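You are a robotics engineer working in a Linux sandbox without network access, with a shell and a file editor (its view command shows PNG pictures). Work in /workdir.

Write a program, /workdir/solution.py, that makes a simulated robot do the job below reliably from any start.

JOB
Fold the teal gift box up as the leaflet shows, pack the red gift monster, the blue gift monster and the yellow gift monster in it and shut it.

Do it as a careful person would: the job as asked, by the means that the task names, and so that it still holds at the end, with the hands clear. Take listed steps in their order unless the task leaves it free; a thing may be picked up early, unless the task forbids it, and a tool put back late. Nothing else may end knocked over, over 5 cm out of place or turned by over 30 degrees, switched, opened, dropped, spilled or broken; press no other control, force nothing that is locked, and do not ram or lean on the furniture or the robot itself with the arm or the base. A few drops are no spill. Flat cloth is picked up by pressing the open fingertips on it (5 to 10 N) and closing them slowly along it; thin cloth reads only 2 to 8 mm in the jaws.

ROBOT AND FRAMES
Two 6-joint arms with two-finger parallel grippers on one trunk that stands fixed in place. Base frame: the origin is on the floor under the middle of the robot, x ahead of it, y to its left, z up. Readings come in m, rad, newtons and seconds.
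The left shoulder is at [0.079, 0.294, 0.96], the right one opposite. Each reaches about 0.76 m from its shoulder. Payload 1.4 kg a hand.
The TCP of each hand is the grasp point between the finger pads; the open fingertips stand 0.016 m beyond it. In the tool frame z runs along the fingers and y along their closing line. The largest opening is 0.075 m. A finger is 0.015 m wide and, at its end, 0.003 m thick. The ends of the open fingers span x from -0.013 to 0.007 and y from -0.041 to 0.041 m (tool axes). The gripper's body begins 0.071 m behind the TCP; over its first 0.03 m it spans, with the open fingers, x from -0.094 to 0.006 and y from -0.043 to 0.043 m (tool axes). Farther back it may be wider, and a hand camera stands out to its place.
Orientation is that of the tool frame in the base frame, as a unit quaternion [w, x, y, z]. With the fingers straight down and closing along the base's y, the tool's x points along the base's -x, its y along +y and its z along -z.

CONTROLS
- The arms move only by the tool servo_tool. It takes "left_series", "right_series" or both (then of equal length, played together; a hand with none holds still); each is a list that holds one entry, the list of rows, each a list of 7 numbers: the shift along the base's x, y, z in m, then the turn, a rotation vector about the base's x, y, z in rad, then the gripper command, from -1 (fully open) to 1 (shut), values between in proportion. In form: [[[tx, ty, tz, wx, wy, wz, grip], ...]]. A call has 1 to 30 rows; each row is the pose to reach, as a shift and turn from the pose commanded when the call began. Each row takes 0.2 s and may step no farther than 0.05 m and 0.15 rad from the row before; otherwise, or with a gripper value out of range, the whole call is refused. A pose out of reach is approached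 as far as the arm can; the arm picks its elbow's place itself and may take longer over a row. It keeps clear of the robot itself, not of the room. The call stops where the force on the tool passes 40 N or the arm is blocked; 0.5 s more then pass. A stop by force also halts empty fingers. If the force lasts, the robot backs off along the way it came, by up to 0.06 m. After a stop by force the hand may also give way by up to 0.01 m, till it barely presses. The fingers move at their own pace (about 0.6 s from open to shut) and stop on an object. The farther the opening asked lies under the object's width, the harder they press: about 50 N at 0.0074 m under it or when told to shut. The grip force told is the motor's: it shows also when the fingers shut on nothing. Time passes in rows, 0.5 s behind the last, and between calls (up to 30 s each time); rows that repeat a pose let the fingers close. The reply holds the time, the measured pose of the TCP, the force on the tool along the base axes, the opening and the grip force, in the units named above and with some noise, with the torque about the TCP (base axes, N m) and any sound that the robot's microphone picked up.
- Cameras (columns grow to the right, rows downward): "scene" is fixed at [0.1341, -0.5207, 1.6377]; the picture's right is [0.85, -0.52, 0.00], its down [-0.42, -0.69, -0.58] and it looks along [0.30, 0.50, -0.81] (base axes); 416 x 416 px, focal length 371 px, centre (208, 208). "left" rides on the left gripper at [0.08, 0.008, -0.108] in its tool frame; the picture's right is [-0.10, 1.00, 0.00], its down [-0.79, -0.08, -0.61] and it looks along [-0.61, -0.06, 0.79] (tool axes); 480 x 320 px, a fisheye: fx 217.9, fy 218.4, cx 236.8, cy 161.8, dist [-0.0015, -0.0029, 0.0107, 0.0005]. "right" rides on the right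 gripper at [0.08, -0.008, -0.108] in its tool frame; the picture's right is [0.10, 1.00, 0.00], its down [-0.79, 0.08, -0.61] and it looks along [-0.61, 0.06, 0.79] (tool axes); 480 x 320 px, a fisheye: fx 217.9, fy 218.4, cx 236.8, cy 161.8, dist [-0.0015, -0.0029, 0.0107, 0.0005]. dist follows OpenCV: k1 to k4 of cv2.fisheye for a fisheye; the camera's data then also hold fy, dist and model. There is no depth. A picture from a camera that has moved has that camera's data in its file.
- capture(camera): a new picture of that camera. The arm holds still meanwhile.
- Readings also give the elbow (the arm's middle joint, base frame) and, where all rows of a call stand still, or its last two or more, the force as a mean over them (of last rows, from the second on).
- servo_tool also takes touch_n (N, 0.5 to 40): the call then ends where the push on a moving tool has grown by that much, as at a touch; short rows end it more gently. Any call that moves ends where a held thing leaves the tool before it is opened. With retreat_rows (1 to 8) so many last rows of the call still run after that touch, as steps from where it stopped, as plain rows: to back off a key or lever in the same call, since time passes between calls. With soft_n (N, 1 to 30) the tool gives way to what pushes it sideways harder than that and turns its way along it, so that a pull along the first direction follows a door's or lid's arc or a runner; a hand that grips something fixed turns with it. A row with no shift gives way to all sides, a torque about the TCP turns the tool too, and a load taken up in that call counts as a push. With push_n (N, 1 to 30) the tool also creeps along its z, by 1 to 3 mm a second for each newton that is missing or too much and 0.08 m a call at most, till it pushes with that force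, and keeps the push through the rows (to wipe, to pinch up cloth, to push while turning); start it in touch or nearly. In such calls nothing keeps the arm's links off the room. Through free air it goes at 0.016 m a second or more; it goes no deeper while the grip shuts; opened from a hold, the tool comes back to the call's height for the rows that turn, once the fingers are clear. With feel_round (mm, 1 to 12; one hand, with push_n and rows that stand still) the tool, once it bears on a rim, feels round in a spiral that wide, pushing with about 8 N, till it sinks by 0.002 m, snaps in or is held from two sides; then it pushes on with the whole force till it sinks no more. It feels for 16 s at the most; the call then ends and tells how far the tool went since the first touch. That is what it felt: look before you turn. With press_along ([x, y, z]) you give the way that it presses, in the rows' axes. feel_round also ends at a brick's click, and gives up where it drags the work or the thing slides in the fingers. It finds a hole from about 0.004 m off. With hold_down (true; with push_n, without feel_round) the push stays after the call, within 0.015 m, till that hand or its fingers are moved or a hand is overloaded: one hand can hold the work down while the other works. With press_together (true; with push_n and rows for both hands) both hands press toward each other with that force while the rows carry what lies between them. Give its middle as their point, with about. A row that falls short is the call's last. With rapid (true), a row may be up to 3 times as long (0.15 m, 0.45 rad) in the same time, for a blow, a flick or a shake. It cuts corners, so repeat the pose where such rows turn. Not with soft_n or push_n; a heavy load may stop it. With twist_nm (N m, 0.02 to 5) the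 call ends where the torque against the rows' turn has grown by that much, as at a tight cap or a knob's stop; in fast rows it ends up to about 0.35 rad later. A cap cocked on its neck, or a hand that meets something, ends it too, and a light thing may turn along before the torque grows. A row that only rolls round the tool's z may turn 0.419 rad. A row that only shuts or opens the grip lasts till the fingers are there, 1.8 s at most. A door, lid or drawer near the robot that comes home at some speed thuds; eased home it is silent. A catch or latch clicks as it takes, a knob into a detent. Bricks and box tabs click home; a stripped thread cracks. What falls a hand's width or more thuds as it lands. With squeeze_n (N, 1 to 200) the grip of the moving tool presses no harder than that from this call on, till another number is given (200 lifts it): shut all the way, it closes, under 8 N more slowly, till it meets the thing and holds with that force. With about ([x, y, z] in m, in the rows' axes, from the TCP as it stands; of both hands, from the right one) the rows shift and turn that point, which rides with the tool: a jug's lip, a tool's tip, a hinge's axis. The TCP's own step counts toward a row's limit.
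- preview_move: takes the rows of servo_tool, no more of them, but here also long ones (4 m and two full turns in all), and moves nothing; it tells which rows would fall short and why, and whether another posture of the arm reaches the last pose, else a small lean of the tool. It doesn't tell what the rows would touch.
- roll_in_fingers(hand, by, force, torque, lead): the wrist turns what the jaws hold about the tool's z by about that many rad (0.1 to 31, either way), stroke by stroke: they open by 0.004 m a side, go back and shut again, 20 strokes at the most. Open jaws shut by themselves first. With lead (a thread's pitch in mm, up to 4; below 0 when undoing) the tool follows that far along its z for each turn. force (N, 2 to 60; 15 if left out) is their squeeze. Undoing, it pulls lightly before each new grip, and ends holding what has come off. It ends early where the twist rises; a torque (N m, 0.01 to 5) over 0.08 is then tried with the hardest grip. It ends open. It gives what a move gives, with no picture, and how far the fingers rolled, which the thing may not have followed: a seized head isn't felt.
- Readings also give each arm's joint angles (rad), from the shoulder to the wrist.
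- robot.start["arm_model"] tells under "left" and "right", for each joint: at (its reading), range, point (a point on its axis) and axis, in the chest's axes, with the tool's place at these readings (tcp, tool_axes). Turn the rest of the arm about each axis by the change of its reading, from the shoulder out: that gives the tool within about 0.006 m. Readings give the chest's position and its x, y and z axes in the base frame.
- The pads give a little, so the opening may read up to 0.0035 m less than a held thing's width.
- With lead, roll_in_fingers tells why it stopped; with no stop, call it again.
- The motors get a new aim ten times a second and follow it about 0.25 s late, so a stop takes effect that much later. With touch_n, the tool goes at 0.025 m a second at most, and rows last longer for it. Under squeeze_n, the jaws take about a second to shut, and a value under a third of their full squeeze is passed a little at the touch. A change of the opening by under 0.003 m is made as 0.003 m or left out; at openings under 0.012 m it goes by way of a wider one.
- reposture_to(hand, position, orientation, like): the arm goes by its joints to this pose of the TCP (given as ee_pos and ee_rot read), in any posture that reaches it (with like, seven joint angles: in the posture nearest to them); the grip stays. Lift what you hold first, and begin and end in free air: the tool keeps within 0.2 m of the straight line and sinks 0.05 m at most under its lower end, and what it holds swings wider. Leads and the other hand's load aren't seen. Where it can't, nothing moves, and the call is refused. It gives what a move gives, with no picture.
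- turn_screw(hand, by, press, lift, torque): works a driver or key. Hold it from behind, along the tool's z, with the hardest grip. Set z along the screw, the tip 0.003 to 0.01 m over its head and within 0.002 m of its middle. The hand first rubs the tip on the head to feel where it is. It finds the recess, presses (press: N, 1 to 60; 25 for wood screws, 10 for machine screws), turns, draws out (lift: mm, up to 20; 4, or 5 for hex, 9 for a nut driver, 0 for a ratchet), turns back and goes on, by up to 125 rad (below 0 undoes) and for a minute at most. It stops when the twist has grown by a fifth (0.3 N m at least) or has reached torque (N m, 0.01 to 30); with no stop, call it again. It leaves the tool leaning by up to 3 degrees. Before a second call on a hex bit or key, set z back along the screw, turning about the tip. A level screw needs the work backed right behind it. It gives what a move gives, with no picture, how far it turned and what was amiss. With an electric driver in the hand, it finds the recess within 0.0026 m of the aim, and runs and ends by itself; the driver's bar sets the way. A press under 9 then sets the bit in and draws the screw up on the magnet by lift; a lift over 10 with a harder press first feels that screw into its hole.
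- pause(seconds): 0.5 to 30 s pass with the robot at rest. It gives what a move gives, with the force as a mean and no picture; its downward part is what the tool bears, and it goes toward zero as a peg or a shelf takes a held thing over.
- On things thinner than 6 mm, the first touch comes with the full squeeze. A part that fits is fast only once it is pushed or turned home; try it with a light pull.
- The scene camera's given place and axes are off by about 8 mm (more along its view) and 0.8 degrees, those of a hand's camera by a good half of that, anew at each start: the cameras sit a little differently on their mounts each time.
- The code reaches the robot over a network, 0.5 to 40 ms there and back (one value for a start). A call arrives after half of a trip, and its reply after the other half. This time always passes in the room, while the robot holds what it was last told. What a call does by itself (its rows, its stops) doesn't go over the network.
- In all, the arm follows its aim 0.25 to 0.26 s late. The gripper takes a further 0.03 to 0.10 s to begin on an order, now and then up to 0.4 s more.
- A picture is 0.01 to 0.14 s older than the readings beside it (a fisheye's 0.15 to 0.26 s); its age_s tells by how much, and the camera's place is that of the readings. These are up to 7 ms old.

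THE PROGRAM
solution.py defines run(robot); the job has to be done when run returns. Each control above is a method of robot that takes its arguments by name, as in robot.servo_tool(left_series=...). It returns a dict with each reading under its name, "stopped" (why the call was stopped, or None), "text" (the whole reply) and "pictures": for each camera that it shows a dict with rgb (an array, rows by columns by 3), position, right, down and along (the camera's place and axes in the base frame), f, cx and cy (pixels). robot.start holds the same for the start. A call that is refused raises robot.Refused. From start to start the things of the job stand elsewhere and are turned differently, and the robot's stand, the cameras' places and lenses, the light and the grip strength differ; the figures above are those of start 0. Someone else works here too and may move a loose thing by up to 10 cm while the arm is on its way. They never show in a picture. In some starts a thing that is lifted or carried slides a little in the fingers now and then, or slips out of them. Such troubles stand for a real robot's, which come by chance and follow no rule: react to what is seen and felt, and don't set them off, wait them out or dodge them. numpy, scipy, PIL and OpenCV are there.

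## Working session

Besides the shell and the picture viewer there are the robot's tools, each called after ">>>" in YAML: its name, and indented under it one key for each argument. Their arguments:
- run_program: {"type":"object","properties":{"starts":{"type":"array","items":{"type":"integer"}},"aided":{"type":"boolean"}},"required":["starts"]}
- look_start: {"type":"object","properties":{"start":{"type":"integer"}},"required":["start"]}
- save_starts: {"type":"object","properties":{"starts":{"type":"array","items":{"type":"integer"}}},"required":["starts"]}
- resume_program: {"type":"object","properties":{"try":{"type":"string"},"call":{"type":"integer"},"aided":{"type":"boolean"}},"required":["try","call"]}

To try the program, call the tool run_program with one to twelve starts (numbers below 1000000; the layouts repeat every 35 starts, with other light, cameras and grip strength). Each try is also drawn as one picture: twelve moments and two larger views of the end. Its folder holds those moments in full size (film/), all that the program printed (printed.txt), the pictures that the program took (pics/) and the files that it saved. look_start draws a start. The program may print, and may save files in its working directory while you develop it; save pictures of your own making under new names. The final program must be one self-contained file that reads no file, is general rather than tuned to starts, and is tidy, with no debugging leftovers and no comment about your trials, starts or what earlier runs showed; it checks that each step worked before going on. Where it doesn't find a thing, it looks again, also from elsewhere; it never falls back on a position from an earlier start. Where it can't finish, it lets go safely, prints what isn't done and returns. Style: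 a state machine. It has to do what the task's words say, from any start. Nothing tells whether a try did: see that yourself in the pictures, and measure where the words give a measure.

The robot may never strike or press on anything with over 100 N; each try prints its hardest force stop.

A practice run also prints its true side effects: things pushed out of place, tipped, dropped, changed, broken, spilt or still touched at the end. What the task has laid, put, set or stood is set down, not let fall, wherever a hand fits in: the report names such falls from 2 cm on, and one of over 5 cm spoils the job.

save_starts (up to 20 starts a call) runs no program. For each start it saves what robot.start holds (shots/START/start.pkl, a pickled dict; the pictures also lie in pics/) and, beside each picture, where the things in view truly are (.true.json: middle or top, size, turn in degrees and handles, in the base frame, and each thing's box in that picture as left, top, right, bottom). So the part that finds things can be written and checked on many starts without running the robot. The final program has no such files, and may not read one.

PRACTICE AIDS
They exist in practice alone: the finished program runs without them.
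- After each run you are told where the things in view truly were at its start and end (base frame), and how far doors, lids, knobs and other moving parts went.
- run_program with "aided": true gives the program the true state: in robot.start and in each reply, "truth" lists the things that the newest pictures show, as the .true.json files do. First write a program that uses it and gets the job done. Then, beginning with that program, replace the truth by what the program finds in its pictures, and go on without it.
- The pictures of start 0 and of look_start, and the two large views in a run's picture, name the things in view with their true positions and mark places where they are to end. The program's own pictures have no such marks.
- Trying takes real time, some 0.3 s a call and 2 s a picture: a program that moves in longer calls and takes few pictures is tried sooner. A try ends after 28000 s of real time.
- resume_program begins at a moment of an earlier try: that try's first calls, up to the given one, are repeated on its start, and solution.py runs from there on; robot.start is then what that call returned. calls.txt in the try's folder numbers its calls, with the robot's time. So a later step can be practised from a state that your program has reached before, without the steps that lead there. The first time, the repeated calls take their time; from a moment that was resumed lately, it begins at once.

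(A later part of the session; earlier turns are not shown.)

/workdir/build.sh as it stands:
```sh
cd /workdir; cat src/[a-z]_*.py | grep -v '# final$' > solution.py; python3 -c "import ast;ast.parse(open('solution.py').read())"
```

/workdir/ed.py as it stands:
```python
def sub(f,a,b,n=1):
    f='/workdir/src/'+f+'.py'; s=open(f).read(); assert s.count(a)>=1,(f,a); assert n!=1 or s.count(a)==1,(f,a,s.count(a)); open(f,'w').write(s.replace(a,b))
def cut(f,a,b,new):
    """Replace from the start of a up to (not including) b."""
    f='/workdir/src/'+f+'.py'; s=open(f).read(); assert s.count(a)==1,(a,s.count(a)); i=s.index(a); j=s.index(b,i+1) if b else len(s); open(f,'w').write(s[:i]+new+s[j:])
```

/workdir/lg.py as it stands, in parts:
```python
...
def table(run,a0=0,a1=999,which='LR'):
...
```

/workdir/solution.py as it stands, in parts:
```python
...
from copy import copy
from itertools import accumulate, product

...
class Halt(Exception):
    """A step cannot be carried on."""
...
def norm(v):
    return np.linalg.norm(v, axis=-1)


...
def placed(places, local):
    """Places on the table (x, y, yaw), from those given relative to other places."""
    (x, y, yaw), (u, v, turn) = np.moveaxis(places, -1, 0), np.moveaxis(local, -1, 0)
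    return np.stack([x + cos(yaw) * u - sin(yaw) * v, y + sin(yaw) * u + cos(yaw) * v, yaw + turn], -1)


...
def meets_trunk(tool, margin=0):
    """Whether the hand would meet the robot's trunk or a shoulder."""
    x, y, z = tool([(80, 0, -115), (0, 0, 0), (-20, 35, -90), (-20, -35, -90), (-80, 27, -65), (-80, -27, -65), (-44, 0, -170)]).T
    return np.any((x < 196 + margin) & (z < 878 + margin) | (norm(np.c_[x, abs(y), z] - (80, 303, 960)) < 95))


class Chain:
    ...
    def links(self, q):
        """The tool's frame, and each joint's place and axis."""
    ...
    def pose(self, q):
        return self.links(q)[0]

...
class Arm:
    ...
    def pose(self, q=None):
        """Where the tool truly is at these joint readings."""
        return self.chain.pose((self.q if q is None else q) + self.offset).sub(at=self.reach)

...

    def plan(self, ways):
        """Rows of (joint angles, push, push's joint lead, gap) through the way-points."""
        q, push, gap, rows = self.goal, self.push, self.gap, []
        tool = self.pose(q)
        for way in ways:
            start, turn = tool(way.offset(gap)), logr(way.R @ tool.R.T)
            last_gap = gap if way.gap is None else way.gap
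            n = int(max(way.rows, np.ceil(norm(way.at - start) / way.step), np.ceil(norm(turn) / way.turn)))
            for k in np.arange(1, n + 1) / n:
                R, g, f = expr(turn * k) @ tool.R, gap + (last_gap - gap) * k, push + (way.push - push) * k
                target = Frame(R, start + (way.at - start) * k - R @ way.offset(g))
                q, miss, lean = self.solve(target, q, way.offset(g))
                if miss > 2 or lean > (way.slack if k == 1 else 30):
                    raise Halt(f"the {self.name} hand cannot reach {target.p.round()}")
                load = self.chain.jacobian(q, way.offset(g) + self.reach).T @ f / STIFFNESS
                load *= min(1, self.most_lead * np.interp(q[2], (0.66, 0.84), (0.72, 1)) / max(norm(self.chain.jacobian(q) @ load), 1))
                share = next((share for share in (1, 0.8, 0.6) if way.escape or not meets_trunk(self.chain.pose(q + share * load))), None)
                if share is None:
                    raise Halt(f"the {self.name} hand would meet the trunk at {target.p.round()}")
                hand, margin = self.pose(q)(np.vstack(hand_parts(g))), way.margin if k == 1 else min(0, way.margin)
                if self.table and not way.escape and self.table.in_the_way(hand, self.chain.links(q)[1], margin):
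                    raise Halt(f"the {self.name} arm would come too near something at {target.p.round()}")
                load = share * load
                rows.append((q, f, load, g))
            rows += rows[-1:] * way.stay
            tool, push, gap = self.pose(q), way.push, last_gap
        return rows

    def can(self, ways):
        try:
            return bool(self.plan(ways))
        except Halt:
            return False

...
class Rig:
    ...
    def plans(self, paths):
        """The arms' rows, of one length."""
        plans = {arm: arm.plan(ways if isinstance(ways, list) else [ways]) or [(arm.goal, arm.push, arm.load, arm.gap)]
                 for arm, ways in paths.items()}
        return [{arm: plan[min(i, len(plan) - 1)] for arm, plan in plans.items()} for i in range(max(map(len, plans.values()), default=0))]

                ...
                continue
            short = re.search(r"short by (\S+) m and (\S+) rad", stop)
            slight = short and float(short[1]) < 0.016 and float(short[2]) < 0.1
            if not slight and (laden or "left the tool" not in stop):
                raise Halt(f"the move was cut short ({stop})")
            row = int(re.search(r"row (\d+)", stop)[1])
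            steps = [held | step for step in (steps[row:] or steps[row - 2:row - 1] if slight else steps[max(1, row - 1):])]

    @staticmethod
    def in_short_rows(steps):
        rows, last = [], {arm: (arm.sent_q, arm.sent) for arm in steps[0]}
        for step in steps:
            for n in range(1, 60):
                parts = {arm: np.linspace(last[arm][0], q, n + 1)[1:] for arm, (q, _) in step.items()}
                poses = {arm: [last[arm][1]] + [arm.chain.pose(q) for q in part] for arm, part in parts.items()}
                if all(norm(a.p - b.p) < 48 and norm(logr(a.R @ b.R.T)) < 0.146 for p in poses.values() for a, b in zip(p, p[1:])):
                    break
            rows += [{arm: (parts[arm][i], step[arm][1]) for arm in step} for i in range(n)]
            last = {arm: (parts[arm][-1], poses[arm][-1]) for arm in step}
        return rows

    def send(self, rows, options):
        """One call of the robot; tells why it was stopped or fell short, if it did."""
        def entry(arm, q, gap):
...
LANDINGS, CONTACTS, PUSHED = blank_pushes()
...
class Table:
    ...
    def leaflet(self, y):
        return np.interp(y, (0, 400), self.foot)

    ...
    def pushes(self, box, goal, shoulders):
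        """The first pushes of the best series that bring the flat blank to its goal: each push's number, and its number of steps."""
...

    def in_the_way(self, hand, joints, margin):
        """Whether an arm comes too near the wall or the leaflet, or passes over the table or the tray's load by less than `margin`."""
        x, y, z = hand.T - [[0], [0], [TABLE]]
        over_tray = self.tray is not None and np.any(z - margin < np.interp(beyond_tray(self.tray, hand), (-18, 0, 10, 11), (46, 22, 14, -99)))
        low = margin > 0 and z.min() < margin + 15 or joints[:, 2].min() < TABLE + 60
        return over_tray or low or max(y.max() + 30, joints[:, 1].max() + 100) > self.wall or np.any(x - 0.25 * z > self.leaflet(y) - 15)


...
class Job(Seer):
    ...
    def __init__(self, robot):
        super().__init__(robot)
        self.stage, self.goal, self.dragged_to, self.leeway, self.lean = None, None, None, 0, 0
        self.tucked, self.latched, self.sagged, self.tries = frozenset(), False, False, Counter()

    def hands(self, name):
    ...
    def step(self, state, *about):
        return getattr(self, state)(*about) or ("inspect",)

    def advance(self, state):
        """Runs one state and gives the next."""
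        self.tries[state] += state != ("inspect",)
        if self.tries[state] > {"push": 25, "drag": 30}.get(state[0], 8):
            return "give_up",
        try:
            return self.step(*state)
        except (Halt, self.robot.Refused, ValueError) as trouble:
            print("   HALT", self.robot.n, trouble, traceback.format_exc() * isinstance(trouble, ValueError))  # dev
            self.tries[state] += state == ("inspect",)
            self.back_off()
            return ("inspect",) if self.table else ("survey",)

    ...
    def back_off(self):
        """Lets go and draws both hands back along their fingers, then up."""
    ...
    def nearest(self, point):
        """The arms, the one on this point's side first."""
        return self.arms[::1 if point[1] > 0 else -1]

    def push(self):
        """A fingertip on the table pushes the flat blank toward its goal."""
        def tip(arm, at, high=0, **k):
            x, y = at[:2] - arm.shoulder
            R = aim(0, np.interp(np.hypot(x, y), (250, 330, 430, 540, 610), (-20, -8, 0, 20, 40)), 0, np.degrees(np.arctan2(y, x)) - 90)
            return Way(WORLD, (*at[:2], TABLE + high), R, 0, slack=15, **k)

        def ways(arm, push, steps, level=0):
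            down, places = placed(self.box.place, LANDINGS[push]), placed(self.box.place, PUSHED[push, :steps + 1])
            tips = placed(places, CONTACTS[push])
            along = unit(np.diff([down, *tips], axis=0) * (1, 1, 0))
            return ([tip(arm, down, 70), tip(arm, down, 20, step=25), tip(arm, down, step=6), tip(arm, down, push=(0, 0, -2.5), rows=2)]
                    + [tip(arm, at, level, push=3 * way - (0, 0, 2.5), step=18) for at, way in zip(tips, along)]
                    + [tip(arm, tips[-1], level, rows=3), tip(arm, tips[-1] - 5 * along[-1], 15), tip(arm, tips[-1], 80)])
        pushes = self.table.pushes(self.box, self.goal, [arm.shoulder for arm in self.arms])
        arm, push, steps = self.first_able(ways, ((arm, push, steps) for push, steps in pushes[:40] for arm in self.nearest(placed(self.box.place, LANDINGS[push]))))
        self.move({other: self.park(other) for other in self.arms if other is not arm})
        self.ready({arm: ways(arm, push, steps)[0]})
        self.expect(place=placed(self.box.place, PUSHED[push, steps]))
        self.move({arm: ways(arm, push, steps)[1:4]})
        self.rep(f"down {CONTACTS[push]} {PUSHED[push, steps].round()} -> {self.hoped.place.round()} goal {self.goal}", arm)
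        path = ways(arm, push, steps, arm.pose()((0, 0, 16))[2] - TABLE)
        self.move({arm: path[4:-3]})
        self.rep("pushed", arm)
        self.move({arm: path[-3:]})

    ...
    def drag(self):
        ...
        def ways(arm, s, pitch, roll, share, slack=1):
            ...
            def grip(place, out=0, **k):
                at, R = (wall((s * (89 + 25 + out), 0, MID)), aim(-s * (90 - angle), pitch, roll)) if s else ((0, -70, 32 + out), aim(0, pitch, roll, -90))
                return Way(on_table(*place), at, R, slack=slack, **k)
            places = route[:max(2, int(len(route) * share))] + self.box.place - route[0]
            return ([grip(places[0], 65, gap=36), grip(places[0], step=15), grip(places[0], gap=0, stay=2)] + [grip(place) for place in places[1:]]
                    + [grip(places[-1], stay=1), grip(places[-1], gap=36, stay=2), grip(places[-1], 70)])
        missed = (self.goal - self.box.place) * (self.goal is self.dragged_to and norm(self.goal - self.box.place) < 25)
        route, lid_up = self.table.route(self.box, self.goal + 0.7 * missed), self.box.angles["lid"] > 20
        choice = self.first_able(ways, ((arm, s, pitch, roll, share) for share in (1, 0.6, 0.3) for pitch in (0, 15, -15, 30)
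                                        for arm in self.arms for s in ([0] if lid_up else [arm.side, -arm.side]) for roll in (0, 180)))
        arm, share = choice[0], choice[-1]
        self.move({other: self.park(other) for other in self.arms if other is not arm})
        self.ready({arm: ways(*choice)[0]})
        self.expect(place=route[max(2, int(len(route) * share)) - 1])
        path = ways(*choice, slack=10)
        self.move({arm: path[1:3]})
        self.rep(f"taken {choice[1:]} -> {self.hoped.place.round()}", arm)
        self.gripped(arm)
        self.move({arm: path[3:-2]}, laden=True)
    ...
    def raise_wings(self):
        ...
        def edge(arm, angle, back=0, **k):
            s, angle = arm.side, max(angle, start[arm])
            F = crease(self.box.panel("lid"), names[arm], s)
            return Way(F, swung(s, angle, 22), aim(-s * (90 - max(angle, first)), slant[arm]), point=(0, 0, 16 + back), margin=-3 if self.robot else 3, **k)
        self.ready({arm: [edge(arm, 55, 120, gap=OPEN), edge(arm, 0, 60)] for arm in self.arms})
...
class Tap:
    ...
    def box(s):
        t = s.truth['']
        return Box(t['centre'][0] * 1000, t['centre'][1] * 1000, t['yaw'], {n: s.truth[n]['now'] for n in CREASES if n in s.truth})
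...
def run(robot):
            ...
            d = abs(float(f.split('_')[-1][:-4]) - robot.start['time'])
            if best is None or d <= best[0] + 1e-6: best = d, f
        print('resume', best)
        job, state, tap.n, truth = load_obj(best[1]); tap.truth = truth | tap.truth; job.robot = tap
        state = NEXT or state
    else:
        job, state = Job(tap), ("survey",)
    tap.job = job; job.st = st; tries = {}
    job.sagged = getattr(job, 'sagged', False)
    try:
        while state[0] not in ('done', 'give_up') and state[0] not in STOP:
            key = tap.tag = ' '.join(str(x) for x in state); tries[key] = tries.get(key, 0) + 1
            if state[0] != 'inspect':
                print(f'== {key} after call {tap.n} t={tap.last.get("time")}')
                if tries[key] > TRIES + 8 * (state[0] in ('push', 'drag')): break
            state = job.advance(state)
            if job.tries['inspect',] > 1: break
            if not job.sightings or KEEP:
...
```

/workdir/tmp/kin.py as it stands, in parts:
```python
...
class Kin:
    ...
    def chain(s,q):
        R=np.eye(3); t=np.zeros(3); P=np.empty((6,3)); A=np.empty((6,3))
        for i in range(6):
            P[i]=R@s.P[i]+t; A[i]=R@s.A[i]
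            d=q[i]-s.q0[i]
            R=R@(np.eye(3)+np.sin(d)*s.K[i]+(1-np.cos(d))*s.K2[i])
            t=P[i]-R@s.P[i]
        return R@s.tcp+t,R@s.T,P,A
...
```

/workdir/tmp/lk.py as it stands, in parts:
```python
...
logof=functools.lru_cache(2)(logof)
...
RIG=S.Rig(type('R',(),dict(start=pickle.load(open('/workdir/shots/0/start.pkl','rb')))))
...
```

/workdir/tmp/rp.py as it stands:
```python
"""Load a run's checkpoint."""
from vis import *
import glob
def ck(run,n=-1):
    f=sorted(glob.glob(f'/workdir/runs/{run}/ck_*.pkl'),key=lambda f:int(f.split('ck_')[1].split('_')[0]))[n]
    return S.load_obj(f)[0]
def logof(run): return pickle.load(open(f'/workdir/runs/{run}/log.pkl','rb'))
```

```bash
cd /workdir; cat > /tmp/e4.py <<'EOF'
import sys; sys.path.insert(0,'/workdir')
from ed import *
sub('b_arm','''    def plan(self, ways):
        """Rows of (joint angles, push, push's joint lead, gap) through the way-points."""
''','''    def plan(self, ways, grace=0):
        """Rows of (joint angles, push, push's joint lead, gap) through the way-points. All limits yield by about `grace`,
        so that a move which was found possible is not given up when the box turns out to lie a little otherwise."""
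''')
sub('b_arm','''if miss > 2 or lean > (way.slack if k == 1 else 30):''','''if miss > 2 + grace or lean > (way.slack if k == 1 else 30) + grace:''')
sub('b_arm','''                share = next((share for share in (1, 0.8, 0.6) if way.escape or not meets_trunk(self.chain.pose(q + share * load))), None)
''','''                share = next((share for share, room in ((1, 0), (0.8, 0), (0.6, -3 * grace))
                              if way.escape or not meets_trunk(self.chain.pose(q + share * load), room)), None)
''')
sub('b_arm','''self.table.in_the_way(hand, self.chain.links(q)[1], margin):''','''self.table.in_the_way(hand, self.chain.links(q)[1], margin - grace, grace):''')
sub('b_arm','''(norm(np.c_[x, abs(y), z] - (80, 303, 960)) < 95))''','''(norm(np.c_[x, abs(y), z] - (80, 303, 960)) < 95 + min(0, margin)))''')
sub('b_arm','''arm.plan(ways if isinstance(ways, list) else [ways]) or''','''arm.plan(ways if isinstance(ways, list) else [ways], 4 if self.robot else 0) or''')
sub('f_table','''    def in_the_way(self, hand, joints, margin):
        """Whether an arm comes too near the wall or the leaflet, or passes over the table or the tray's load by less than `margin`."""
''','''    def in_the_way(self, hand, joints, margin, grace):
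        """Whether an arm passes over the table or the tray's load by less than `margin`, or comes too near the wall or the leaflet."""
''')
sub('f_table','''> self.wall or np.any(x - 0.25 * z > self.leaflet(y) - 15)''','''> self.wall + grace or np.any(x - 0.25 * z > self.leaflet(y) - 15 + grace)''')
sub('g_job','''margin=-3 if self.robot else 3, **k)''','''margin=2, **k)''')
sub('g_job','''    @staticmethod
    def first_able(ways, choices):
        """The first of the choices, each led by an arm, whose ways that arm can go."""
        for choice in choices:
            if choice[0].can(ways(*choice)):
                return choice
        raise Halt("neither hand can get at it")
''','''    @staticmethod
    def first_able(ways, choices, skip=0):
        """The first of the choices, each led by an arm, whose ways that arm can go; `skip` of them are passed over if there are more."""
        able = list(islice((choice for choice in choices if choice[0].can(ways(*choice))), skip + 1))
        if not able:
            raise Halt("neither hand can get at it")
        return able[-1]
''')
sub('g_job','''        arm, push, steps = self.first_able(ways, ((arm, push, steps) for push, steps in pushes[:40] for arm in self.nearest(placed(self.box.place, LANDINGS[push]))))
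''','''        choices = ((arm, push, steps) for push, steps in pushes[:60] for arm in self.nearest(placed(self.box.place, LANDINGS[push])))
        arm, push, steps = self.first_able(ways, choices, self.balked["push",] ** 2 // 2)
''')
sub('g_job','''        choice = self.first_able(ways, ((arm, s, pitch, roll, share) for share in (1, 0.6, 0.3) for pitch in (0, 15, -15, 30)
                                        for arm in self.arms for s in ([0] if lid_up else [arm.side, -arm.side]) for roll in (0, 180)))
''','''        choices = ((arm, s, pitch, roll, share) for share in (1, 0.6, 0.3) for pitch in (0, 15, -15, 30)
                   for arm in self.arms for s in ([0] if lid_up else [arm.side, -arm.side]) for roll in (0, 180))
        choice = self.first_able(ways, choices, self.balked["drag",] ** 2 // 2)
''')
sub('g_job','''        self.tucked, self.latched, self.sagged, self.tries = frozenset(), False, False, Counter()
''','''        self.tucked, self.latched, self.sagged = frozenset(), False, False
        self.tries, self.balked = Counter(), Counter()    # how often each state was begun, and broken off in a row
''')
sub('g_job','''            return self.step(*state)
        except (Halt''','''            following = self.step(*state)
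            self.balked[state] = 0
            return following
        except (Halt''')
sub('g_job','''            self.tries[state] += state == ("inspect",)
            self.back_off()''','''            self.tries[state] += state == ("inspect",)
            self.balked[state] += 1
            self.back_off()''')
sub('a_geom','import accumulate, product','import accumulate, islice, product')
sub('z_dev',"    job.sagged = getattr(job, 'sagged', False)\n","    job.balked = getattr(job, 'balked', Counter())\n")
EOF
python3 /tmp/e4.py; sh build.sh; grep -n "in_the_way\|\.plan(" solution.py | cut -c1-160; awk '/^== raise_wings/{p=1} /^== back_wall/{p=0} p' runs/104_start123/out.txt | cut -c1-220 | head -30;  awk '/^== pack/{p=1} p' runs/104_start123/out.txt | cut -c1-220; awk '/^== pack/{p=1} /^== shut/{p=0} p' runs/104_start136/out.txt | cut -c1-220
```

```text
265:                if self.table and not way.escape and self.table.in_the_way(hand, self.chain.links(q)[1], margin - grace, grace):
275:            return bool(self.plan(ways))
326:        plans = {arm: arm.plan(ways if isinstance(ways, list) else [ways], 4 if self.robot else 0) or [(arm.goal, arm.push, arm.load, arm.gap)]
1111:    def in_the_way(self, hand, joints, margin, grace):
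== raise_wings after call 310 t=499.5
314 READY [17.  -8.8 -3.1] 34295 147 LBE:95/89 RBE:99/92 | 
315 edge: L tip(-103 183 69) err(-0 1 -2) F(0 -1 -0) g2.0 R tip(108 185 68) err(5 2 -2) F(-2 0 -1) g6.0 | box [287 162 743] -78 t1 FW=89? WT=85? IW=94? BW=27 LS=91 LFE=90? LBE=89 LLW=32 RS=90 RFE=90 RBE=92 RLW=23
   HALT 315 the right hand cannot reach [484. 100. 834.] 
322 LOOK [18.  -8.  -3.3] 90376 0 LBE:95/89 RBE:99/92 | box [287 161 741] -77 t0 FW=89? WT=85 IW=94? BW=31 LS=91 LFE=90? LBE=89 LLW=12 RS=90 RFE=90 RBE=92 RLW=6
== raise_wings after call 322 t=513.5
326 READY [17.9 -8.4 -3.3] 32294 96 LBE:95/89 RBE:99/92 | 
327 edge: L tip(-106 179 72) err(-3 -0 -4) F(2 -0 -1) g2.0 R tip(107 180 76) err(4 1 0) F(-1 0 -1) g2.0 | box [287 159 743] -76 t1 FW=89? WT=85? IW=94? BW=28 LS=91 LFE=90? LBE=89 LLW=30 RS=90 RFE=90 RBE=92 RLW=33
328 up: L tip(-85 175 84) err(-1 1 -1) F(-0 0 1) g2.0 R tip(83 178 84) err(-1 4 -2) F(1 -2 2) g2.0 | box [290 156 745] -75 t2 FW=89? WT=85? IW=94? BW=27 LID=3 LS=91 LFE=90? LBE=89 LLW=86 RS=90 RFE=90 RBE=92 RLW=92
333 LOOK [17.4 -7.6 -2.8] 87128 2 LBE:95/89 RBE:99/92 | box [282 158 741] -77 t0 FW=89? WT=85 IW=94? BW=27 LS=91 LFE=90? LBE=89 LLW=42 RS=90 RFE=90 RBE=92 RLW=46
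== press_wing left after call 333 t=531.0
337 READY [18.2 -6.5 -2.9] 48881 2 LBE:95/89 RBE:99/92 | 
338 rocked: R tip(31 180 2) err(1 -4 1) F(-2 2 -12) g0.0 | box [292 161 774] -76 t26 FW=89? WT=85? IW=94 BW=26 LS=91 LFE=90? LBE=89 LLW=42 RS=90 RFE=90? RBE=92 RLW=46
339 ready: L tip(-109 201 28) err(-0 -5 -2) F(1 1 -1) g29.8 | box [292 161 774] -76 t26 FW=89? WT=85? IW=94 BW=26 LS=91 LFE=90? LBE=89 LLW=42 RS=90 RFE=90? RBE=92 RLW=46
340 135: L tip(-47 200 25) err(3 -7 -9) F(2 -0 -2) g29.8 | box [292 161 774] -76 t26 FW=89? WT=85? IW=94 BW=26 LS=91 LFE=90? LBE=89 LLW=158 RS=90 RFE=90? RBE=92 RLW=46
341 top: L tip(-47 200 16) err(-5 -7 2) F(3 2 -13) g29.2 | box [292 161 774] -76 t26 FW=89? WT=85? IW=94 BW=26 LS=91 LFE=90? LBE=89 LLW=172 RS=90 RFE=90? RBE=92 RLW=46
347 LOOK [16.7 -8.4 -3.2] 88133 0 LBE:95/89 LLW:100/94 RBE:99/92 | box [285 159 741] -76 t0 FW=89? WT=85 IW=94 BW=26 LS=91 LFE=90? LBE=89 LLW=94 RS=90 RFE=90 RBE=92 RLW=46
== drag after call 347 t=553.6
351 READY [ 19.1 -12.1  -3.4] 33390 51 LBE:95/89 LLW:100/94 RS:95/90 RBE:99/92 | 
352 taken (-1, 0, 0, 1) -> [325. 160. -80.]: L tip(-91 -6 25) err(-2 -6 -1) F(0 1 2) g2.0 | box [284 160 742] -76 t0 FW=89 WT=85 IW=94 BW=26 LS=91 LFE=90? LBE=89 LLW=94 RS=90 RFE=90 RBE=92 RLW=46?
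353 dragged: L tip(-94 22 26) err(-0 -3 -1) F(0 1 1) g2.0 | box [310 168 742] -78 t0 FW=89 WT=85 IW=94 BW=26 LS=91 LFE=90? LBE=89 LLW=94 RS=90 RFE=90 RBE=92 RLW=46?
358 LOOK [ 17.1 -10.2  -2.4] 94183 0 LBE:95/89 LLW:99/94 RS:94/90 RBE:99/92 | box [310 168 741] -78 t0 FW=89 WT=85 IW=94 BW=26 LS=91 LFE=90? LBE=89 LLW=94 RS=90 RFE=90 RBE=92 RLW=46
== press_wing right after call 358 t=589.7
362 READY [ 18.5 -11.3  -2.5] 41904 166 LBE:95/89 LLW:100/94 RBE:99/92 | 
363 rocked: L tip(-19 179 5) err(-1 -6 3) F(1 1 -11) g0.0 | box [318 170 774] -78 t26 FW=89? WT=85? IW=94 BW=26 LS=91 LFE=90? LBE=89 LLW=94 RS=90 RFE=90? RBE=92 RLW=46
364 ready: R tip(113 202 21) err(4 -4 -10) F(-1 1 -0) g29.8 | box [318 170 774] -78 t26 FW=89? WT=85? IW=94 BW=26 LS=91 LFE=90? LBE=89 LLW=94 RS=90 RFE=90? RBE=92 RLW=46
365 135: R tip(53 206 22) err(2 -1 -13) F(-5 0 -6) g29.8 | box [318 170 774] -78 t26 FW=89? WT=85? IW=94 BW=26 LS=91 LFE=90? LBE=89 LLW=94 RS=90 RFE=90? RBE=92 RLW=162
366 top: R tip(54 206 13) err(7 11 16) F(-5 2 -11) g29.2 | box [318 170 774] -78 t26 FW=89? WT=85? IW=94 BW=26 LS=91 LFE=90? LBE=89 LLW=94 RS=90 RFE=90? RBE=92 RLW=172
372 LOOK [ 18.1 -10.   -2.5] 81489 0 LBE:95/89 LLW:100/94 RBE:99/92 | box [310 168 741] -78 t0 FW=89? WT=85 IW=94? BW=25 LS=91 LFE=90? LBE=89 LLW=94 RS=90 RFE=90 RBE=92 RLW=96
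== drag after call 372 t=612.7
== pack red after call 405 t=678.1
409 MON b[106, -164] y[160, -102] r[49, -219] [] | [56, -215, 20] [113, -157, 19] [169, -101, 20]
412 MON b[102, -165] y[157, -109] r[47, -222] [] | [56, -215, 20] [113, -157, 19] [169, -101, 20]
416 taken 270 25: R tip(46 -224 8) err(-2 -3 -4) F(-1 -1 3) g30.8 | box [391 116 741] -6 t0 FW=89 WT=85 IW=94 BW=32 LF=61 LS=91? LFE=90? LBE=89 LLW=94 RS=90? RFE=90 RBE=92? RLW=96
417 carried: R tip(-44 32 84) err(-5 1 -6) F(0 -1 2) g29.1 | box [391 116 741] -6 t0 FW=89 WT=85 IW=94 BW=32 LF=61 LS=91 LFE=90? LBE=89 LLW=94 RS=90 RFE=90? RBE=92 RLW=96?
419 LOOK [ 17.5 -14.4  -2.2] 36987 72 LBE:95/89 LLW:99/94 RS:95/90 RBE:99/92 | box [391 116 741] -6 t0 FW=89 WT=85 IW=94 BW=32 LF=61 LS=91 LFE=90? LBE=89 LLW=94 RS=90 RFE=90? RBE=92 RLW=96?
423 put: R tip(-43 25 8) err(-4 -6 -3) F(0 0 1) g29.1 | box [391 116 741] -6 t0 FW=89 WT=85 IW=94 BW=32 LF=61 LS=91 LFE=90? LBE=89 LLW=94 RS=90 RFE=90 RBE=92 RLW=96?
424 open: R tip(-39 27 7) err(-1 -4 -3) F(-0 -0 2) g56.1 | box [390 118 741] -6 t0 FW=89 WT=85 IW=94 BW=32 LF=61 LS=91 LFE=90? LBE=89 LLW=94 RS=90 RFE=90 RBE=92 RLW=96?
429 LOOK [ 16.4 -14.5  -2.5] 95934 0 LBE:95/89 LLW:99/94 RLW:101/96 | box [390 118 741] -6 t0 FW=89 WT=85 IW=94 BW=32 LF=61 LS=91 LFE=90? LBE=89 LLW=94 RS=90? RFE=90 RBE=92? RLW=96
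429 MON b[105, -159] y[159, -101] r[-41, 35] ['red'] | [-37, 35, 19] [114, -159, 19] [171, -103, 20]
== pack blue after call 429 t=711.6
433 MON y[161, -107] r[-38, 26] b[106, -162] ['red'] | [-37, 35, 19] [114, -159, 19] [171, -103, 20]
436 MON y[161, -112] r[-37, 21] b[106, -167] ['red'] | [-37, 35, 19] [114, -159, 19] [171, -103, 20]
440 taken 270 25: R tip(103 -166 7) err(-4 -0 -6) F(-1 -1 4) g32.6 | box [390 118 741] -6 t0 FW=89 WT=85 IW=94 BW=32? LF=61 LS=91? LFE=90? LBE=89 LLW=94 RS=90 RFE=90 RBE=92? RLW=96
441 carried: R tip(40 28 81) err(0 -4 -10) F(-1 -3 7) g29.9 | box [390 118 741] -6 t0 FW=89 WT=85 IW=94 BW=32 LF=61 LS=91 LFE=90? LBE=89 LLW=94 RS=90 RFE=90 RBE=92 RLW=96?
443 LOOK [ 17.7 -13.9  -2.1] 37854 110 LBE:95/89 LLW:99/94 RS:95/90 RBE:99/92 | box [390 118 741] -6 t0 FW=89 WT=85 IW=94 BW=32 LF=61 LS=91 LFE=90? LBE=89 LLW=94 RS=90 RFE=90 RBE=92 RLW=96?
447 put: R tip(37 26 7) err(-2 -5 -4) F(1 3 -5) g29.8 | box [390 118 741] -6 t0 FW=89 WT=85 IW=94 BW=32 LF=61 LS=91 LFE=90? LBE=89 LLW=94 RS=90 RFE=90 RBE=92 RLW=96?
448 open: R tip(43 29 7) err(3 -3 -4) F(-0 1 -2) g55.3 | box [390 121 741] -7 t0 FW=89 WT=85 IW=94 BW=31 LF=61 LS=91 LFE=90? LBE=89 LLW=94 RS=89 RFE=90 RBE=92 RLW=96?
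   HALT 448 the right hand cannot reach [449. 123. 855.] 
455 LOOK [ 16.7 -14.1  -2.3] 92431 0 LBE:95/89 LLW:99/94 RLW:100/96 | box [390 121 741] -7 t0 FW=89 WT=85 IW=94 BW=31 LF=61 LS=91 LFE=90? LBE=89 LLW=94 RS=89? RFE=90 RBE=92? RLW=96
455 MON y[160, -104] r[-42, 35] b[42, 28] ['blue', 'red'] | [-38, 36, 19] [45, 36, 18] [173, -103, 20]
== pack yellow after call 455 t=747.2
459 MON r[-42, 35] b[43, 30] y[163, -106] ['blue', 'red'] | [-38, 36, 19] [45, 36, 18] [173, -103, 20]
462 MON r[-33, 22] b[47, 22] y[164, -112] ['blue', 'red'] | [-38, 36, 19] [45, 36, 18] [173, -103, 20]
466 taken 270 25: R tip(165 -113 6) err(-0 -2 -6) F(-0 -0 1) g29.9 | box [390 121 741] -7 t0 FW=89 WT=85 IW=94 BW=31? LF=61 LS=91? LFE=90? LBE=89 LLW=94 RS=89 RFE=90 RBE=92? RLW=96
467 carried: R tip(-4 -8 89) err(-4 3 -1) F(1 0 -1) g28.9 | box [390 121 741] -7 t0 FW=89 WT=85 IW=94 BW=31 LF=61 LS=91 LFE=90? LBE=89 LLW=94 RS=89 RFE=90 RBE=92 RLW=96?
469 LOOK [ 17.4 -14.1  -1.8] 36624 85 LBE:95/89 LLW:99/94 RS:94/89 RBE:99/92 | box [390 121 741] -7 t0 FW=89 WT=85 IW=94 BW=31 LF=61 LS=91 LFE=90? LBE=89 LLW=94 RS=89 RFE=90 RBE=92 RLW=96?
473 put: R tip(-4 -16 7) err(-4 -5 -4) F(0 0 1) g28.9 | box [390 121 741] -7 t0 FW=89 WT=85 IW=94 BW=31 LF=61 LS=91 LFE=90? LBE=89 LLW=94 RS=89 RFE=90 RBE=92 RLW=96?
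474 open: R tip(-3 -14 7) err(-3 -4 -4) F(0 -0 2) g55.9 | box [390 121 741] -7 t0 FW=89 WT=85 IW=94 BW=31 LF=61 LS=91 LFE=90? LBE=89 LLW=94 RS=89 RFE=90 RBE=92 RLW=96?
479 LOOK [ 16.4 -13.4  -2.2] 88774 0 LBE:95/89 LLW:99/94 RLW:101/96 | box [390 121 741] -7 t0 FW=89 WT=85 IW=94 BW=31 LF=61 LS=91 LFE=90? LBE=89 LLW=94 RS=89? RFE=90 RBE=92? RLW=96
479 MON r[-43, 34] b[42, 31] y[-4, -11] ['blue', 'red', 'yellow'] | [-38, 36, 19] [45, 36, 18] [1, -5, 19]
== shut after call 479 t=781.5
483 READY [ 17.1 -13.2  -3.1] 33060 280 LLW:99/94 RS:93/89 RBE:100/92 | 
   ODD 484 stopped in row 6 (left hand): the arm was blocked; the commanded pose is now the measured one
   HALT 484 the move was cut short (stopped in row 6 (left hand): the arm was blocked; the commanded pose is now the measured one) 
493 LOOK [ 16.4 -12.4  -2.1] 84037 0 LF:65/61 LBE:95/89 LLW:99/94 RLW:101/96 | box [390 121 741] -7 t0 FW=89 WT=85 IW=94 BW=31 LF=61 LS=91 LFE=90? LBE=89 LLW=94 RS=89? RFE=90 RBE=92? RLW=96
493 MON r[-40, 35] b[41, 35] y[-6, -13] ['blue', 'red', 'yellow'] | [-38, 36, 19] [45, 36, 18] [1, -5, 19]
== shut after call 493 t=796.5
497 READY [ 16.9 -11.8  -2.9] 32452 170 LLW:99/94 RS:95/89 RBE:100/92 | 
   ODD 498 stopped in row 8 (left hand): the arm was blocked; the commanded pose is now the measured one
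   HALT 498 the move was cut short (stopped in row 8 (left hand): the arm was blocked; the commanded pose is now the measured one) 
507 LOOK [ 16.8 -14.2  -3. ] 84004 0 LF:65/61 LBE:95/89 LLW:99/94 RLW:101/96 | box [391 122 741] -6 t0 FW=89 WT=85 IW=94 BW=31 LF=61 LS=91 LFE=90? LBE=89 LLW=94 RS=89? RFE=90 RBE=92? RLW=96
507 MON r[-42, 35] b[40, 35] y[-4, -13] ['blue', 'red', 'yellow'] | [-37, 35, 19] [46, 35, 18] [2, -5, 19]
== shut after call 507 t=811.8
511 READY [ 17.  -12.1  -3.5] 33164 208 LLW:99/94 RS:95/89 RBE:100/92 | 
512 ready: L tip(-2 228 70) err(-2 1 0) F(1 -1 -0) g0.0 R tip(75 -18 45) err(-7 2 -6) F(-1 -2 -10) g0.0 | box [392 123 741] -6 t0 FW=89 WT=85 IW=94 BW=31 LF=61 LS=91? LFE=90? LBE=89? LLW=94 RS=89 RFE=90 RBE=92 RLW=96
513 leaning: L tip(-8 74 100) err(-8 -1 -6) F(3 -3 -2) g0.0 R tip(75 -18 44) err(-7 2 -6) F(-1 -2 -10) g0.0 | box [392 122 741] -6 t0 FW=89 WT=85 IW=94 BW=90 LID=10 LF=61? LS=91? LFE=90? LBE=90 LLW=94 RS=89 RFE=90 RBE=92
514 leaning: L tip(-7 56 64) err(-6 -4 -1) F(1 -2 -4) g70.0 R tip(73 -18 45) err(-9 2 -6) F(-1 -1 -10) g0.0 | box [389 119 741] -4 t0 FW=89 WT=85 IW=94 BW=90 LID=49 LF=61? LS=91? LFE=90? LBE=91 LLW=94 RS=89 RFE=90 RBE=92
515 free: L tip(-7 56 63) err(-7 -5 -2) F(0 -1 -4) g70.0 R tip(84 -120 66) err(2 -0 -0) F(-1 -1 0) g0.0 | box [389 119 741] -4 t0 FW=89 WT=85 IW=94 BW=90 LID=50 LF=61? LS=91? LFE=90? LBE=91 LLW=94 RS=89? RFE=90 RBE=92 RL
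516 before: L tip(-7 50 54) err(-7 -4 -2) F(0 -1 -4) g70.2 R tip(10 -117 76) err(2 1 -3) F(-0 -0 -0) g0.0 | box [389 119 741] -4 t0 FW=89 WT=85 IW=94 BW=90 LID=61 LF=60 LS=91 LFE=90? LBE=91 LLW=94 RS=89? RFE=90 RBE=92 RL
517 bent: L tip(-8 49 53) err(-7 -4 -1) F(1 -6 -7) g69.9 R tip(10 -49 55) err(1 0 -0) F(0 7 -1) g0.0 | box [389 119 741] -4 t0 FW=89 WT=85 IW=94 BW=90 LID=63 LF=120 LS=91? LFE=90? LBE=91 LLW=94 RS=89? RFE=90 RBE=92 RLW=9
518 near: L tip(-7 51 53) err(-7 0 5) F(2 -9 -19) g70.0 R tip(9 -53 50) err(0 -3 -3) F(0 6 -1) g0.0 | box [389 118 741] -4 t0 FW=89 WT=85 IW=94 BW=91 LID=64 LF=118 LS=91? LFE=90? LBE=91 LLW=94 RS=89? RFE=90 RBE=92 RLW=96
519 in: L tip(-7 50 46) err(-6 -0 4) F(2 -7 -24) g70.4 R tip(6 -63 44) err(-2 -9 -13) F(-0 4 2) g0.0 | box [389 118 741] -4 t0 FW=90 WT=85 IW=94 BW=90 LID=74 LF=111 LS=91? LFE=90? LBE=91 LLW=94 RS=89? RFE=90 RBE=92 RLW=9
520 off: L tip(-8 53 35) err(-8 1 -3) F(0 0 -12) g70.4 R tip(5 -104 84) err(-4 0 -2) F(-0 -2 3) g0.0 | box [386 116 741] -6 t0 FW=89 WT=85 IW=94 BW=88 LID=95 LF=85 LS=91 LFE=90? LBE=90 LLW=94 RS=89? RFE=90 RBE=90 RLW=96?
521 pressed: L tip(-8 53 36) err(-7 1 -2) F(1 -0 -17) g70.4 | box [386 116 741] -7 t0 FW=89 WT=85 IW=94 BW=88 LID=95 LF=85 LS=91 LFE=90? LBE=90 LLW=94 RS=89? RFE=90 RBE=90 RLW=96?
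526 LOOK [ 17.8 -13.2  -2. ] 48865 0 LBE:95/90 LLW:99/94 RBE:100/90 | box [386 116 741] -7 t0 FW=89 WT=85 IW=94 BW=88 LID=95 LF=85 LS=91 LFE=90? LBE=90 LLW=94 RS=90? RFE=90 RBE=90 RLW=95?
526 MON r[-38, 41] b[43, 41] y[-1, -7] ['blue', 'red', 'yellow'] | [-37, 34, 19] [45, 35, 18] [2, -6, 19]
== END ('done',) after call 526 t=841.2 real=1655 cpu=163 box [386 116 741] -7 t0 FW=89 WT=85 IW=94 BW=88 LID=95 LF=85 LS=91 LFE=90? LBE=90 LLW=94 RS=90? RFE=90 RBE=90 RLW=95?
== pack red after call 351 t=577.2
355 MON b[186, -139] y[139, -198] r[233, -74] [] | [235, -78, 20] [186, -142, 19] [139, -207, 20]
358 MON b[186, -139] y[139, -198] r[235, -80] [] | [235, -78, 20] [186, -142, 19] [139, -207, 20]
362 taken 270 45: R tip(235 -74 9) err(-3 2 -5) F(-0 -1 0) g31.7 | box [420  38 741] -4 t0 FW=90 WT=84? IW=96 BW=32 LF=61 LS=92? LFE=90? LBE=89 LLW=93 RS=90 RFE=90? RBE=92 RLW=95
363 carried: R tip(-41 35 87) err(-3 0 -5) F(0 -1 1) g28.6 | box [420  38 741] -4 t0 FW=90 WT=84 IW=96 BW=32 LF=61 LS=92 LFE=90 LBE=89 LLW=93 RS=90? RFE=90? RBE=92 RLW=95?
365 LOOK [-11.9  23.1   3.4] 37308 406 LBE:96/89 RBE:99/92 | box [420  38 741] -4 t0 FW=90 WT=84 IW=96 BW=32 LF=61 LS=92 LFE=90 LBE=89 LLW=93 RS=90? RFE=90? RBE=92 RLW=95?
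368 put: R tip(-39 34 10) err(-1 -1 -2) F(-0 -1 2) g28.6 | box [420  38 741] -4 t0 FW=90 WT=84 IW=96 BW=31 LF=61 LS=92 LFE=90 LBE=89 LLW=93 RS=90 RFE=90? RBE=92 RLW=95?
369 open: R tip(-39 34 10) err(-1 -1 -2) F(-0 -1 1) g55.7 | box [407  36 741] -8 t0 FW=90 WT=84 IW=96 BW=31 LF=61 LS=91 LFE=90 LBE=89 LLW=93 RS=90 RFE=90? RBE=92 RLW=95?
374 LOOK [-10.7  19.9   3.3] 95547 259 LS:95/91 LBE:96/89 RLW:100/95 | box [407  36 741] -8 t0 FW=90 WT=84 IW=96 BW=31 LF=61 LS=91 LFE=90 LBE=89 LLW=93 RS=90? RFE=90? RBE=92? RLW=95
374 MON b[206, -120] y[156, -191] r[-36, 42] ['red'] | [-34, 36, 19] [208, -125, 19] [165, -193, 20]
== pack blue after call 374 t=611.7
378 MON y[166, -189] r[-36, 42] b[209, -125] ['red'] | [-34, 36, 19] [208, -125, 19] [165, -193, 20]
381 MON y[166, -189] r[-29, 35] b[210, -124] ['red'] | [-34, 36, 19] [208, -125, 19] [165, -193, 20]
385 taken 270 25: R tip(209 -122 8) err(-2 0 -5) F(-1 -1 4) g29.8 | box [407  36 741] -8 t0 FW=90 WT=84 IW=96 BW=31 LF=61 LS=91? LFE=90? LBE=89 LLW=93 RS=90 RFE=90? RBE=92? RLW=95
   HALT 385 the right hand cannot reach [592. -89. 847.] 
   HALT 388 the right hand cannot look at [398.  46. 806.] 
395 LOOK [-11.2  19.8   3.3] 94524 240 LS:96/91 LBE:96/89 RLW:100/95 | box [407  36 741] -8 t0 FW=90 WT=84 IW=96 BW=31 LF=61 LS=91 LFE=90 LBE=89 LLW=93 RS=90? RFE=90? RBE=92? RLW=95
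395 MON y[153, -191] r[-35, 42] b[201, -118] ['red'] | [-34, 36, 19] [206, -124, 19] [165, -193, 20]
== pack blue after call 395 t=638.2
399 MON y[165, -188] r[-35, 42] b[205, -121] ['red'] | [-34, 36, 19] [206, -124, 19] [165, -193, 20]
402 MON y[165, -188] r[-30, 34] b[206, -123] ['red'] | [-34, 36, 19] [206, -124, 19] [165, -193, 20]
406 taken 270 25: R tip(208 -124 8) err(1 -2 -4) F(0 -0 -1) g30.9 | box [407  36 741] -8 t0 FW=90 WT=84 IW=96 BW=31 LF=61 LS=91? LFE=90? LBE=89 LLW=93 RS=90 RFE=90? RBE=92? RLW=95
407 carried: R tip(34 31 85) err(-5 -0 -6) F(0 -1 3) g30.7 | box [407  36 741] -8 t0 FW=90 WT=84 IW=96 BW=31 LF=61 LS=91 LFE=90? LBE=89 LLW=93 RS=90 RFE=90? RBE=92 RLW=95?
409 LOOK [-11.9  20.3   4. ] 38299 225 LS:96/91 LBE:96/89 RBE:100/92 | box [407  36 741] -8 t0 FW=90 WT=84 IW=96 BW=31 LF=61 LS=91 LFE=90? LBE=89 LLW=93 RS=90 RFE=90? RBE=92 RLW=95?
413 put: R tip(37 30 8) err(-2 -1 -2) F(0 -0 1) g30.7 | box [407  36 741] -8 t0 FW=90 WT=84 IW=96 BW=31 LF=61 LS=91 LFE=90 LBE=89 LLW=93 RS=90 RFE=90? RBE=92 RLW=95?
414 open: R tip(40 32 8) err(1 0 -2) F(-0 -0 2) g55.7 | box [404  38 741] -8 t0 FW=90 WT=84 IW=96 BW=31 LF=61 LS=91 LFE=90 LBE=89 LLW=93 RS=90 RFE=90? RBE=92 RLW=95?
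419 LOOK [-10.8  19.3   3.2] 91579 286 LS:96/91 LBE:96/89 RLW:100/95 | box [404  38 741] -8 t0 FW=90 WT=84 IW=96 BW=31 LF=61 LS=91 LFE=90 LBE=89 LLW=93 RS=90? RFE=90? RBE=92? RLW=95
419 MON y[157, -191] r[-36, 41] b[36, 41] ['blue', 'red'] | [-34, 35, 19] [38, 35, 18] [169, -194, 20]
== pack yellow after call 419 t=672.9
423 MON r[-36, 41] b[40, 35] y[168, -190] ['blue', 'red'] | [-34, 35, 19] [38, 35, 18] [169, -194, 20]
426 MON r[-31, 33] b[40, 40] y[166, -196] ['blue', 'red'] | [-34, 35, 19] [38, 35, 18] [169, -194, 20]
430 taken 270 25: R tip(164 -195 7) err(-3 -0 -5) F(-0 -0 2) g29.8 | box [404  38 741] -8 t0 FW=90 WT=84 IW=96 BW=31 LF=61 LS=91? LFE=90? LBE=89 LLW=93 RS=90 RFE=90? RBE=92? RLW=95
431 carried: R tip(-3 -10 85) err(-3 0 -6) F(-0 -1 2) g29.1 | box [404  38 741] -8 t0 FW=90 WT=84 IW=96 BW=31 LF=61 LS=91 LFE=90 LBE=89 LLW=93 RS=90 RFE=90? RBE=92 RLW=95?
433 LOOK [-11.8  20.3   3.8] 36568 355 LS:96/91 LBE:96/89 RS:94/90 RBE:100/92 | box [404  38 741] -8 t0 FW=90 WT=84 IW=96 BW=31 LF=61 LS=91 LFE=90 LBE=89 LLW=93 RS=90 RFE=90? RBE=92 RLW=95?
437 put: R tip(-1 -11 8) err(-1 -1 -2) F(0 0 1) g29.1 | box [404  38 741] -8 t0 FW=90 WT=84 IW=96 BW=31 LF=61 LS=91 LFE=90 LBE=89 LLW=93 RS=90 RFE=90? RBE=92 RLW=95?
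438 open: R tip(-1 -11 8) err(-1 -0 -3) F(0 -0 1) g56.2 | box [404  38 741] -8 t0 FW=90 WT=84 IW=96 BW=31 LF=61 LS=91 LFE=90 LBE=89 LLW=93 RS=90 RFE=90? RBE=92 RLW=95?
443 LOOK [-10.6  19.3   3.1] 87210 292 LS:96/91 LBE:96/89 RLW:100/95 | box [404  38 741] -8 t0 FW=90 WT=84 IW=96 BW=31 LF=61 LS=91 LFE=90 LBE=89 LLW=93 RS=90? RFE=90? RBE=92? RLW=95
443 MON r[-36, 42] b[34, 42] y[-4, -8] ['blue', 'red', 'yellow'] | [-34, 35, 19] [39, 35, 18] [3, -7, 19]
```

```bash
cd /workdir/tmp; cat > b1.py <<'EOF'
from lk import *
L=logof('104_start123')
np.set_printoptions(precision=2,suppress=True,linewidth=200)
a=RIG.left
print(a.chain.low,a.chain.high)
for e in L:
    if e['n'] in (483,484,497,498,511,512):
        r=e['r']; A=e['arms']['left']; q=np.array(r['left_joint angles'])[S.JOINTS]
        print(e['n'],e['call'],'q',q,'goal',A['goal'],'pos',np.array(r['left_ee_pos'])*1000,'goalpos',a.chain.pose(A['goal']).p,'F',r['left_wrist_force'],r['right_wrist_force'])
        if e['n'] in(484,498): print('   ',r['text'][:400])
EOF
python3 b1.py; grep -n "^484\|^498\|^512" ../runs/104_start123/calls.txt | cut -c1-300
```

```text
[-2.58 -1.54  0.4  -1.54  0.03 -2.06] [3.02 2.06 3.05 1.54 3.11 2.06]
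483 capture q [-0.72  0.86  1.51  1.48  0.19 -0.81] goal [-0.72  0.86  1.49  1.6   0.19 -0.81] pos [405.1 391.9 913.3] goalpos [402.43 391.01 930.36] F [-0.8, -2.9, 0.3] [-2.5, -0.5, 0.9]
484 servo_tool q [-0.71  1.23  1.31  1.52  0.2  -0.98] goal [-0.59  1.11  1.49  1.12  0.12 -0.59] pos [409.7 395.9 812.1] goalpos [431.14 352.6  819.14] F [-0.4, -0.7, 0.2] [-0.8, 1.0, -0.3]
    time: 787.8
left_ee_pos: [0.4097, 0.3959, 0.8121]
left_ee_rot: [0.195, -0.188, 0.724, -0.635]
left_wrist_force: [-0.4, -0.7, 0.2]
left_wrist_torque: [0.02, 0.02, -0.04]
left_opening: 0.0
left_finger_force: 45.5
left_joint angles: [-0.712, 1.234, 0.0, 1.311, 1.525, 0.199, -0.983]
left_elbow: [0.264, 0.476, 1.0471]
right_ee_pos: [0.4628, 0.0819, 0.8102]
right_ee_rot: [0.055, 0.108, 0.834, 0.538]
rig
497 capture q [-0.72  0.87  1.49  1.48  0.19 -0.81] goal [-0.72  0.86  1.49  1.6   0.19 -0.81] pos [408.8 396.8 912.6] goalpos [401.94 391.74 930.7 ] F [-1.0, -2.9, 1.2] [-1.0, -0.8, 0.9]
498 servo_tool q [-0.68  1.22  1.35  1.5   0.18 -0.94] goal [-0.59  1.11  1.49  1.13  0.12 -0.6 ] pos [411.7 380.4 816.1] goalpos [430.42 353.79 819.69] F [-1.8, -0.8, 0.4] [-0.1, 0.6, 0.2]
    time: 803.1
left_ee_pos: [0.4117, 0.3804, 0.8161]
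left_ee_rot: [0.178, -0.194, 0.718, -0.644]
left_wrist_force: [-1.8, -0.8, 0.4]
left_wrist_torque: [0.01, 0.0, -0.01]
left_opening: 0.0
left_finger_force: 45.7
left_joint angles: [-0.675, 1.218, 0.0, 1.349, 1.504, 0.178, -0.942]
left_elbow: [0.2688, 0.467, 1.051]
right_ee_pos: [0.4639, 0.0891, 0.804]
right_ee_rot: [0.059, 0.104, 0.831, 0.543]
right
511 capture q [-0.72  0.87  1.49  1.5   0.19 -0.83] goal [-0.72  0.86  1.49  1.6   0.19 -0.81] pos [406.6 396.1 914. ] goalpos [402.77 390.68 931.01] F [-0.1, -3.5, -0.2] [-1.8, -1.5, 0.4]
512 servo_tool q [-0.6   1.09  1.52  1.09  0.12 -0.57] goal [-0.59  1.1   1.51  1.1   0.12 -0.57] pos [427.3 355.2 820.3] goalpos [429.73 354.22 820.18] F [-0.2, -0.2, -0.7] [-1.2, -3.0, 13.1]
484:484 787.8 s servo_tool
498:498 803.1 s servo_tool
512:512 818.7 s servo_tool
```

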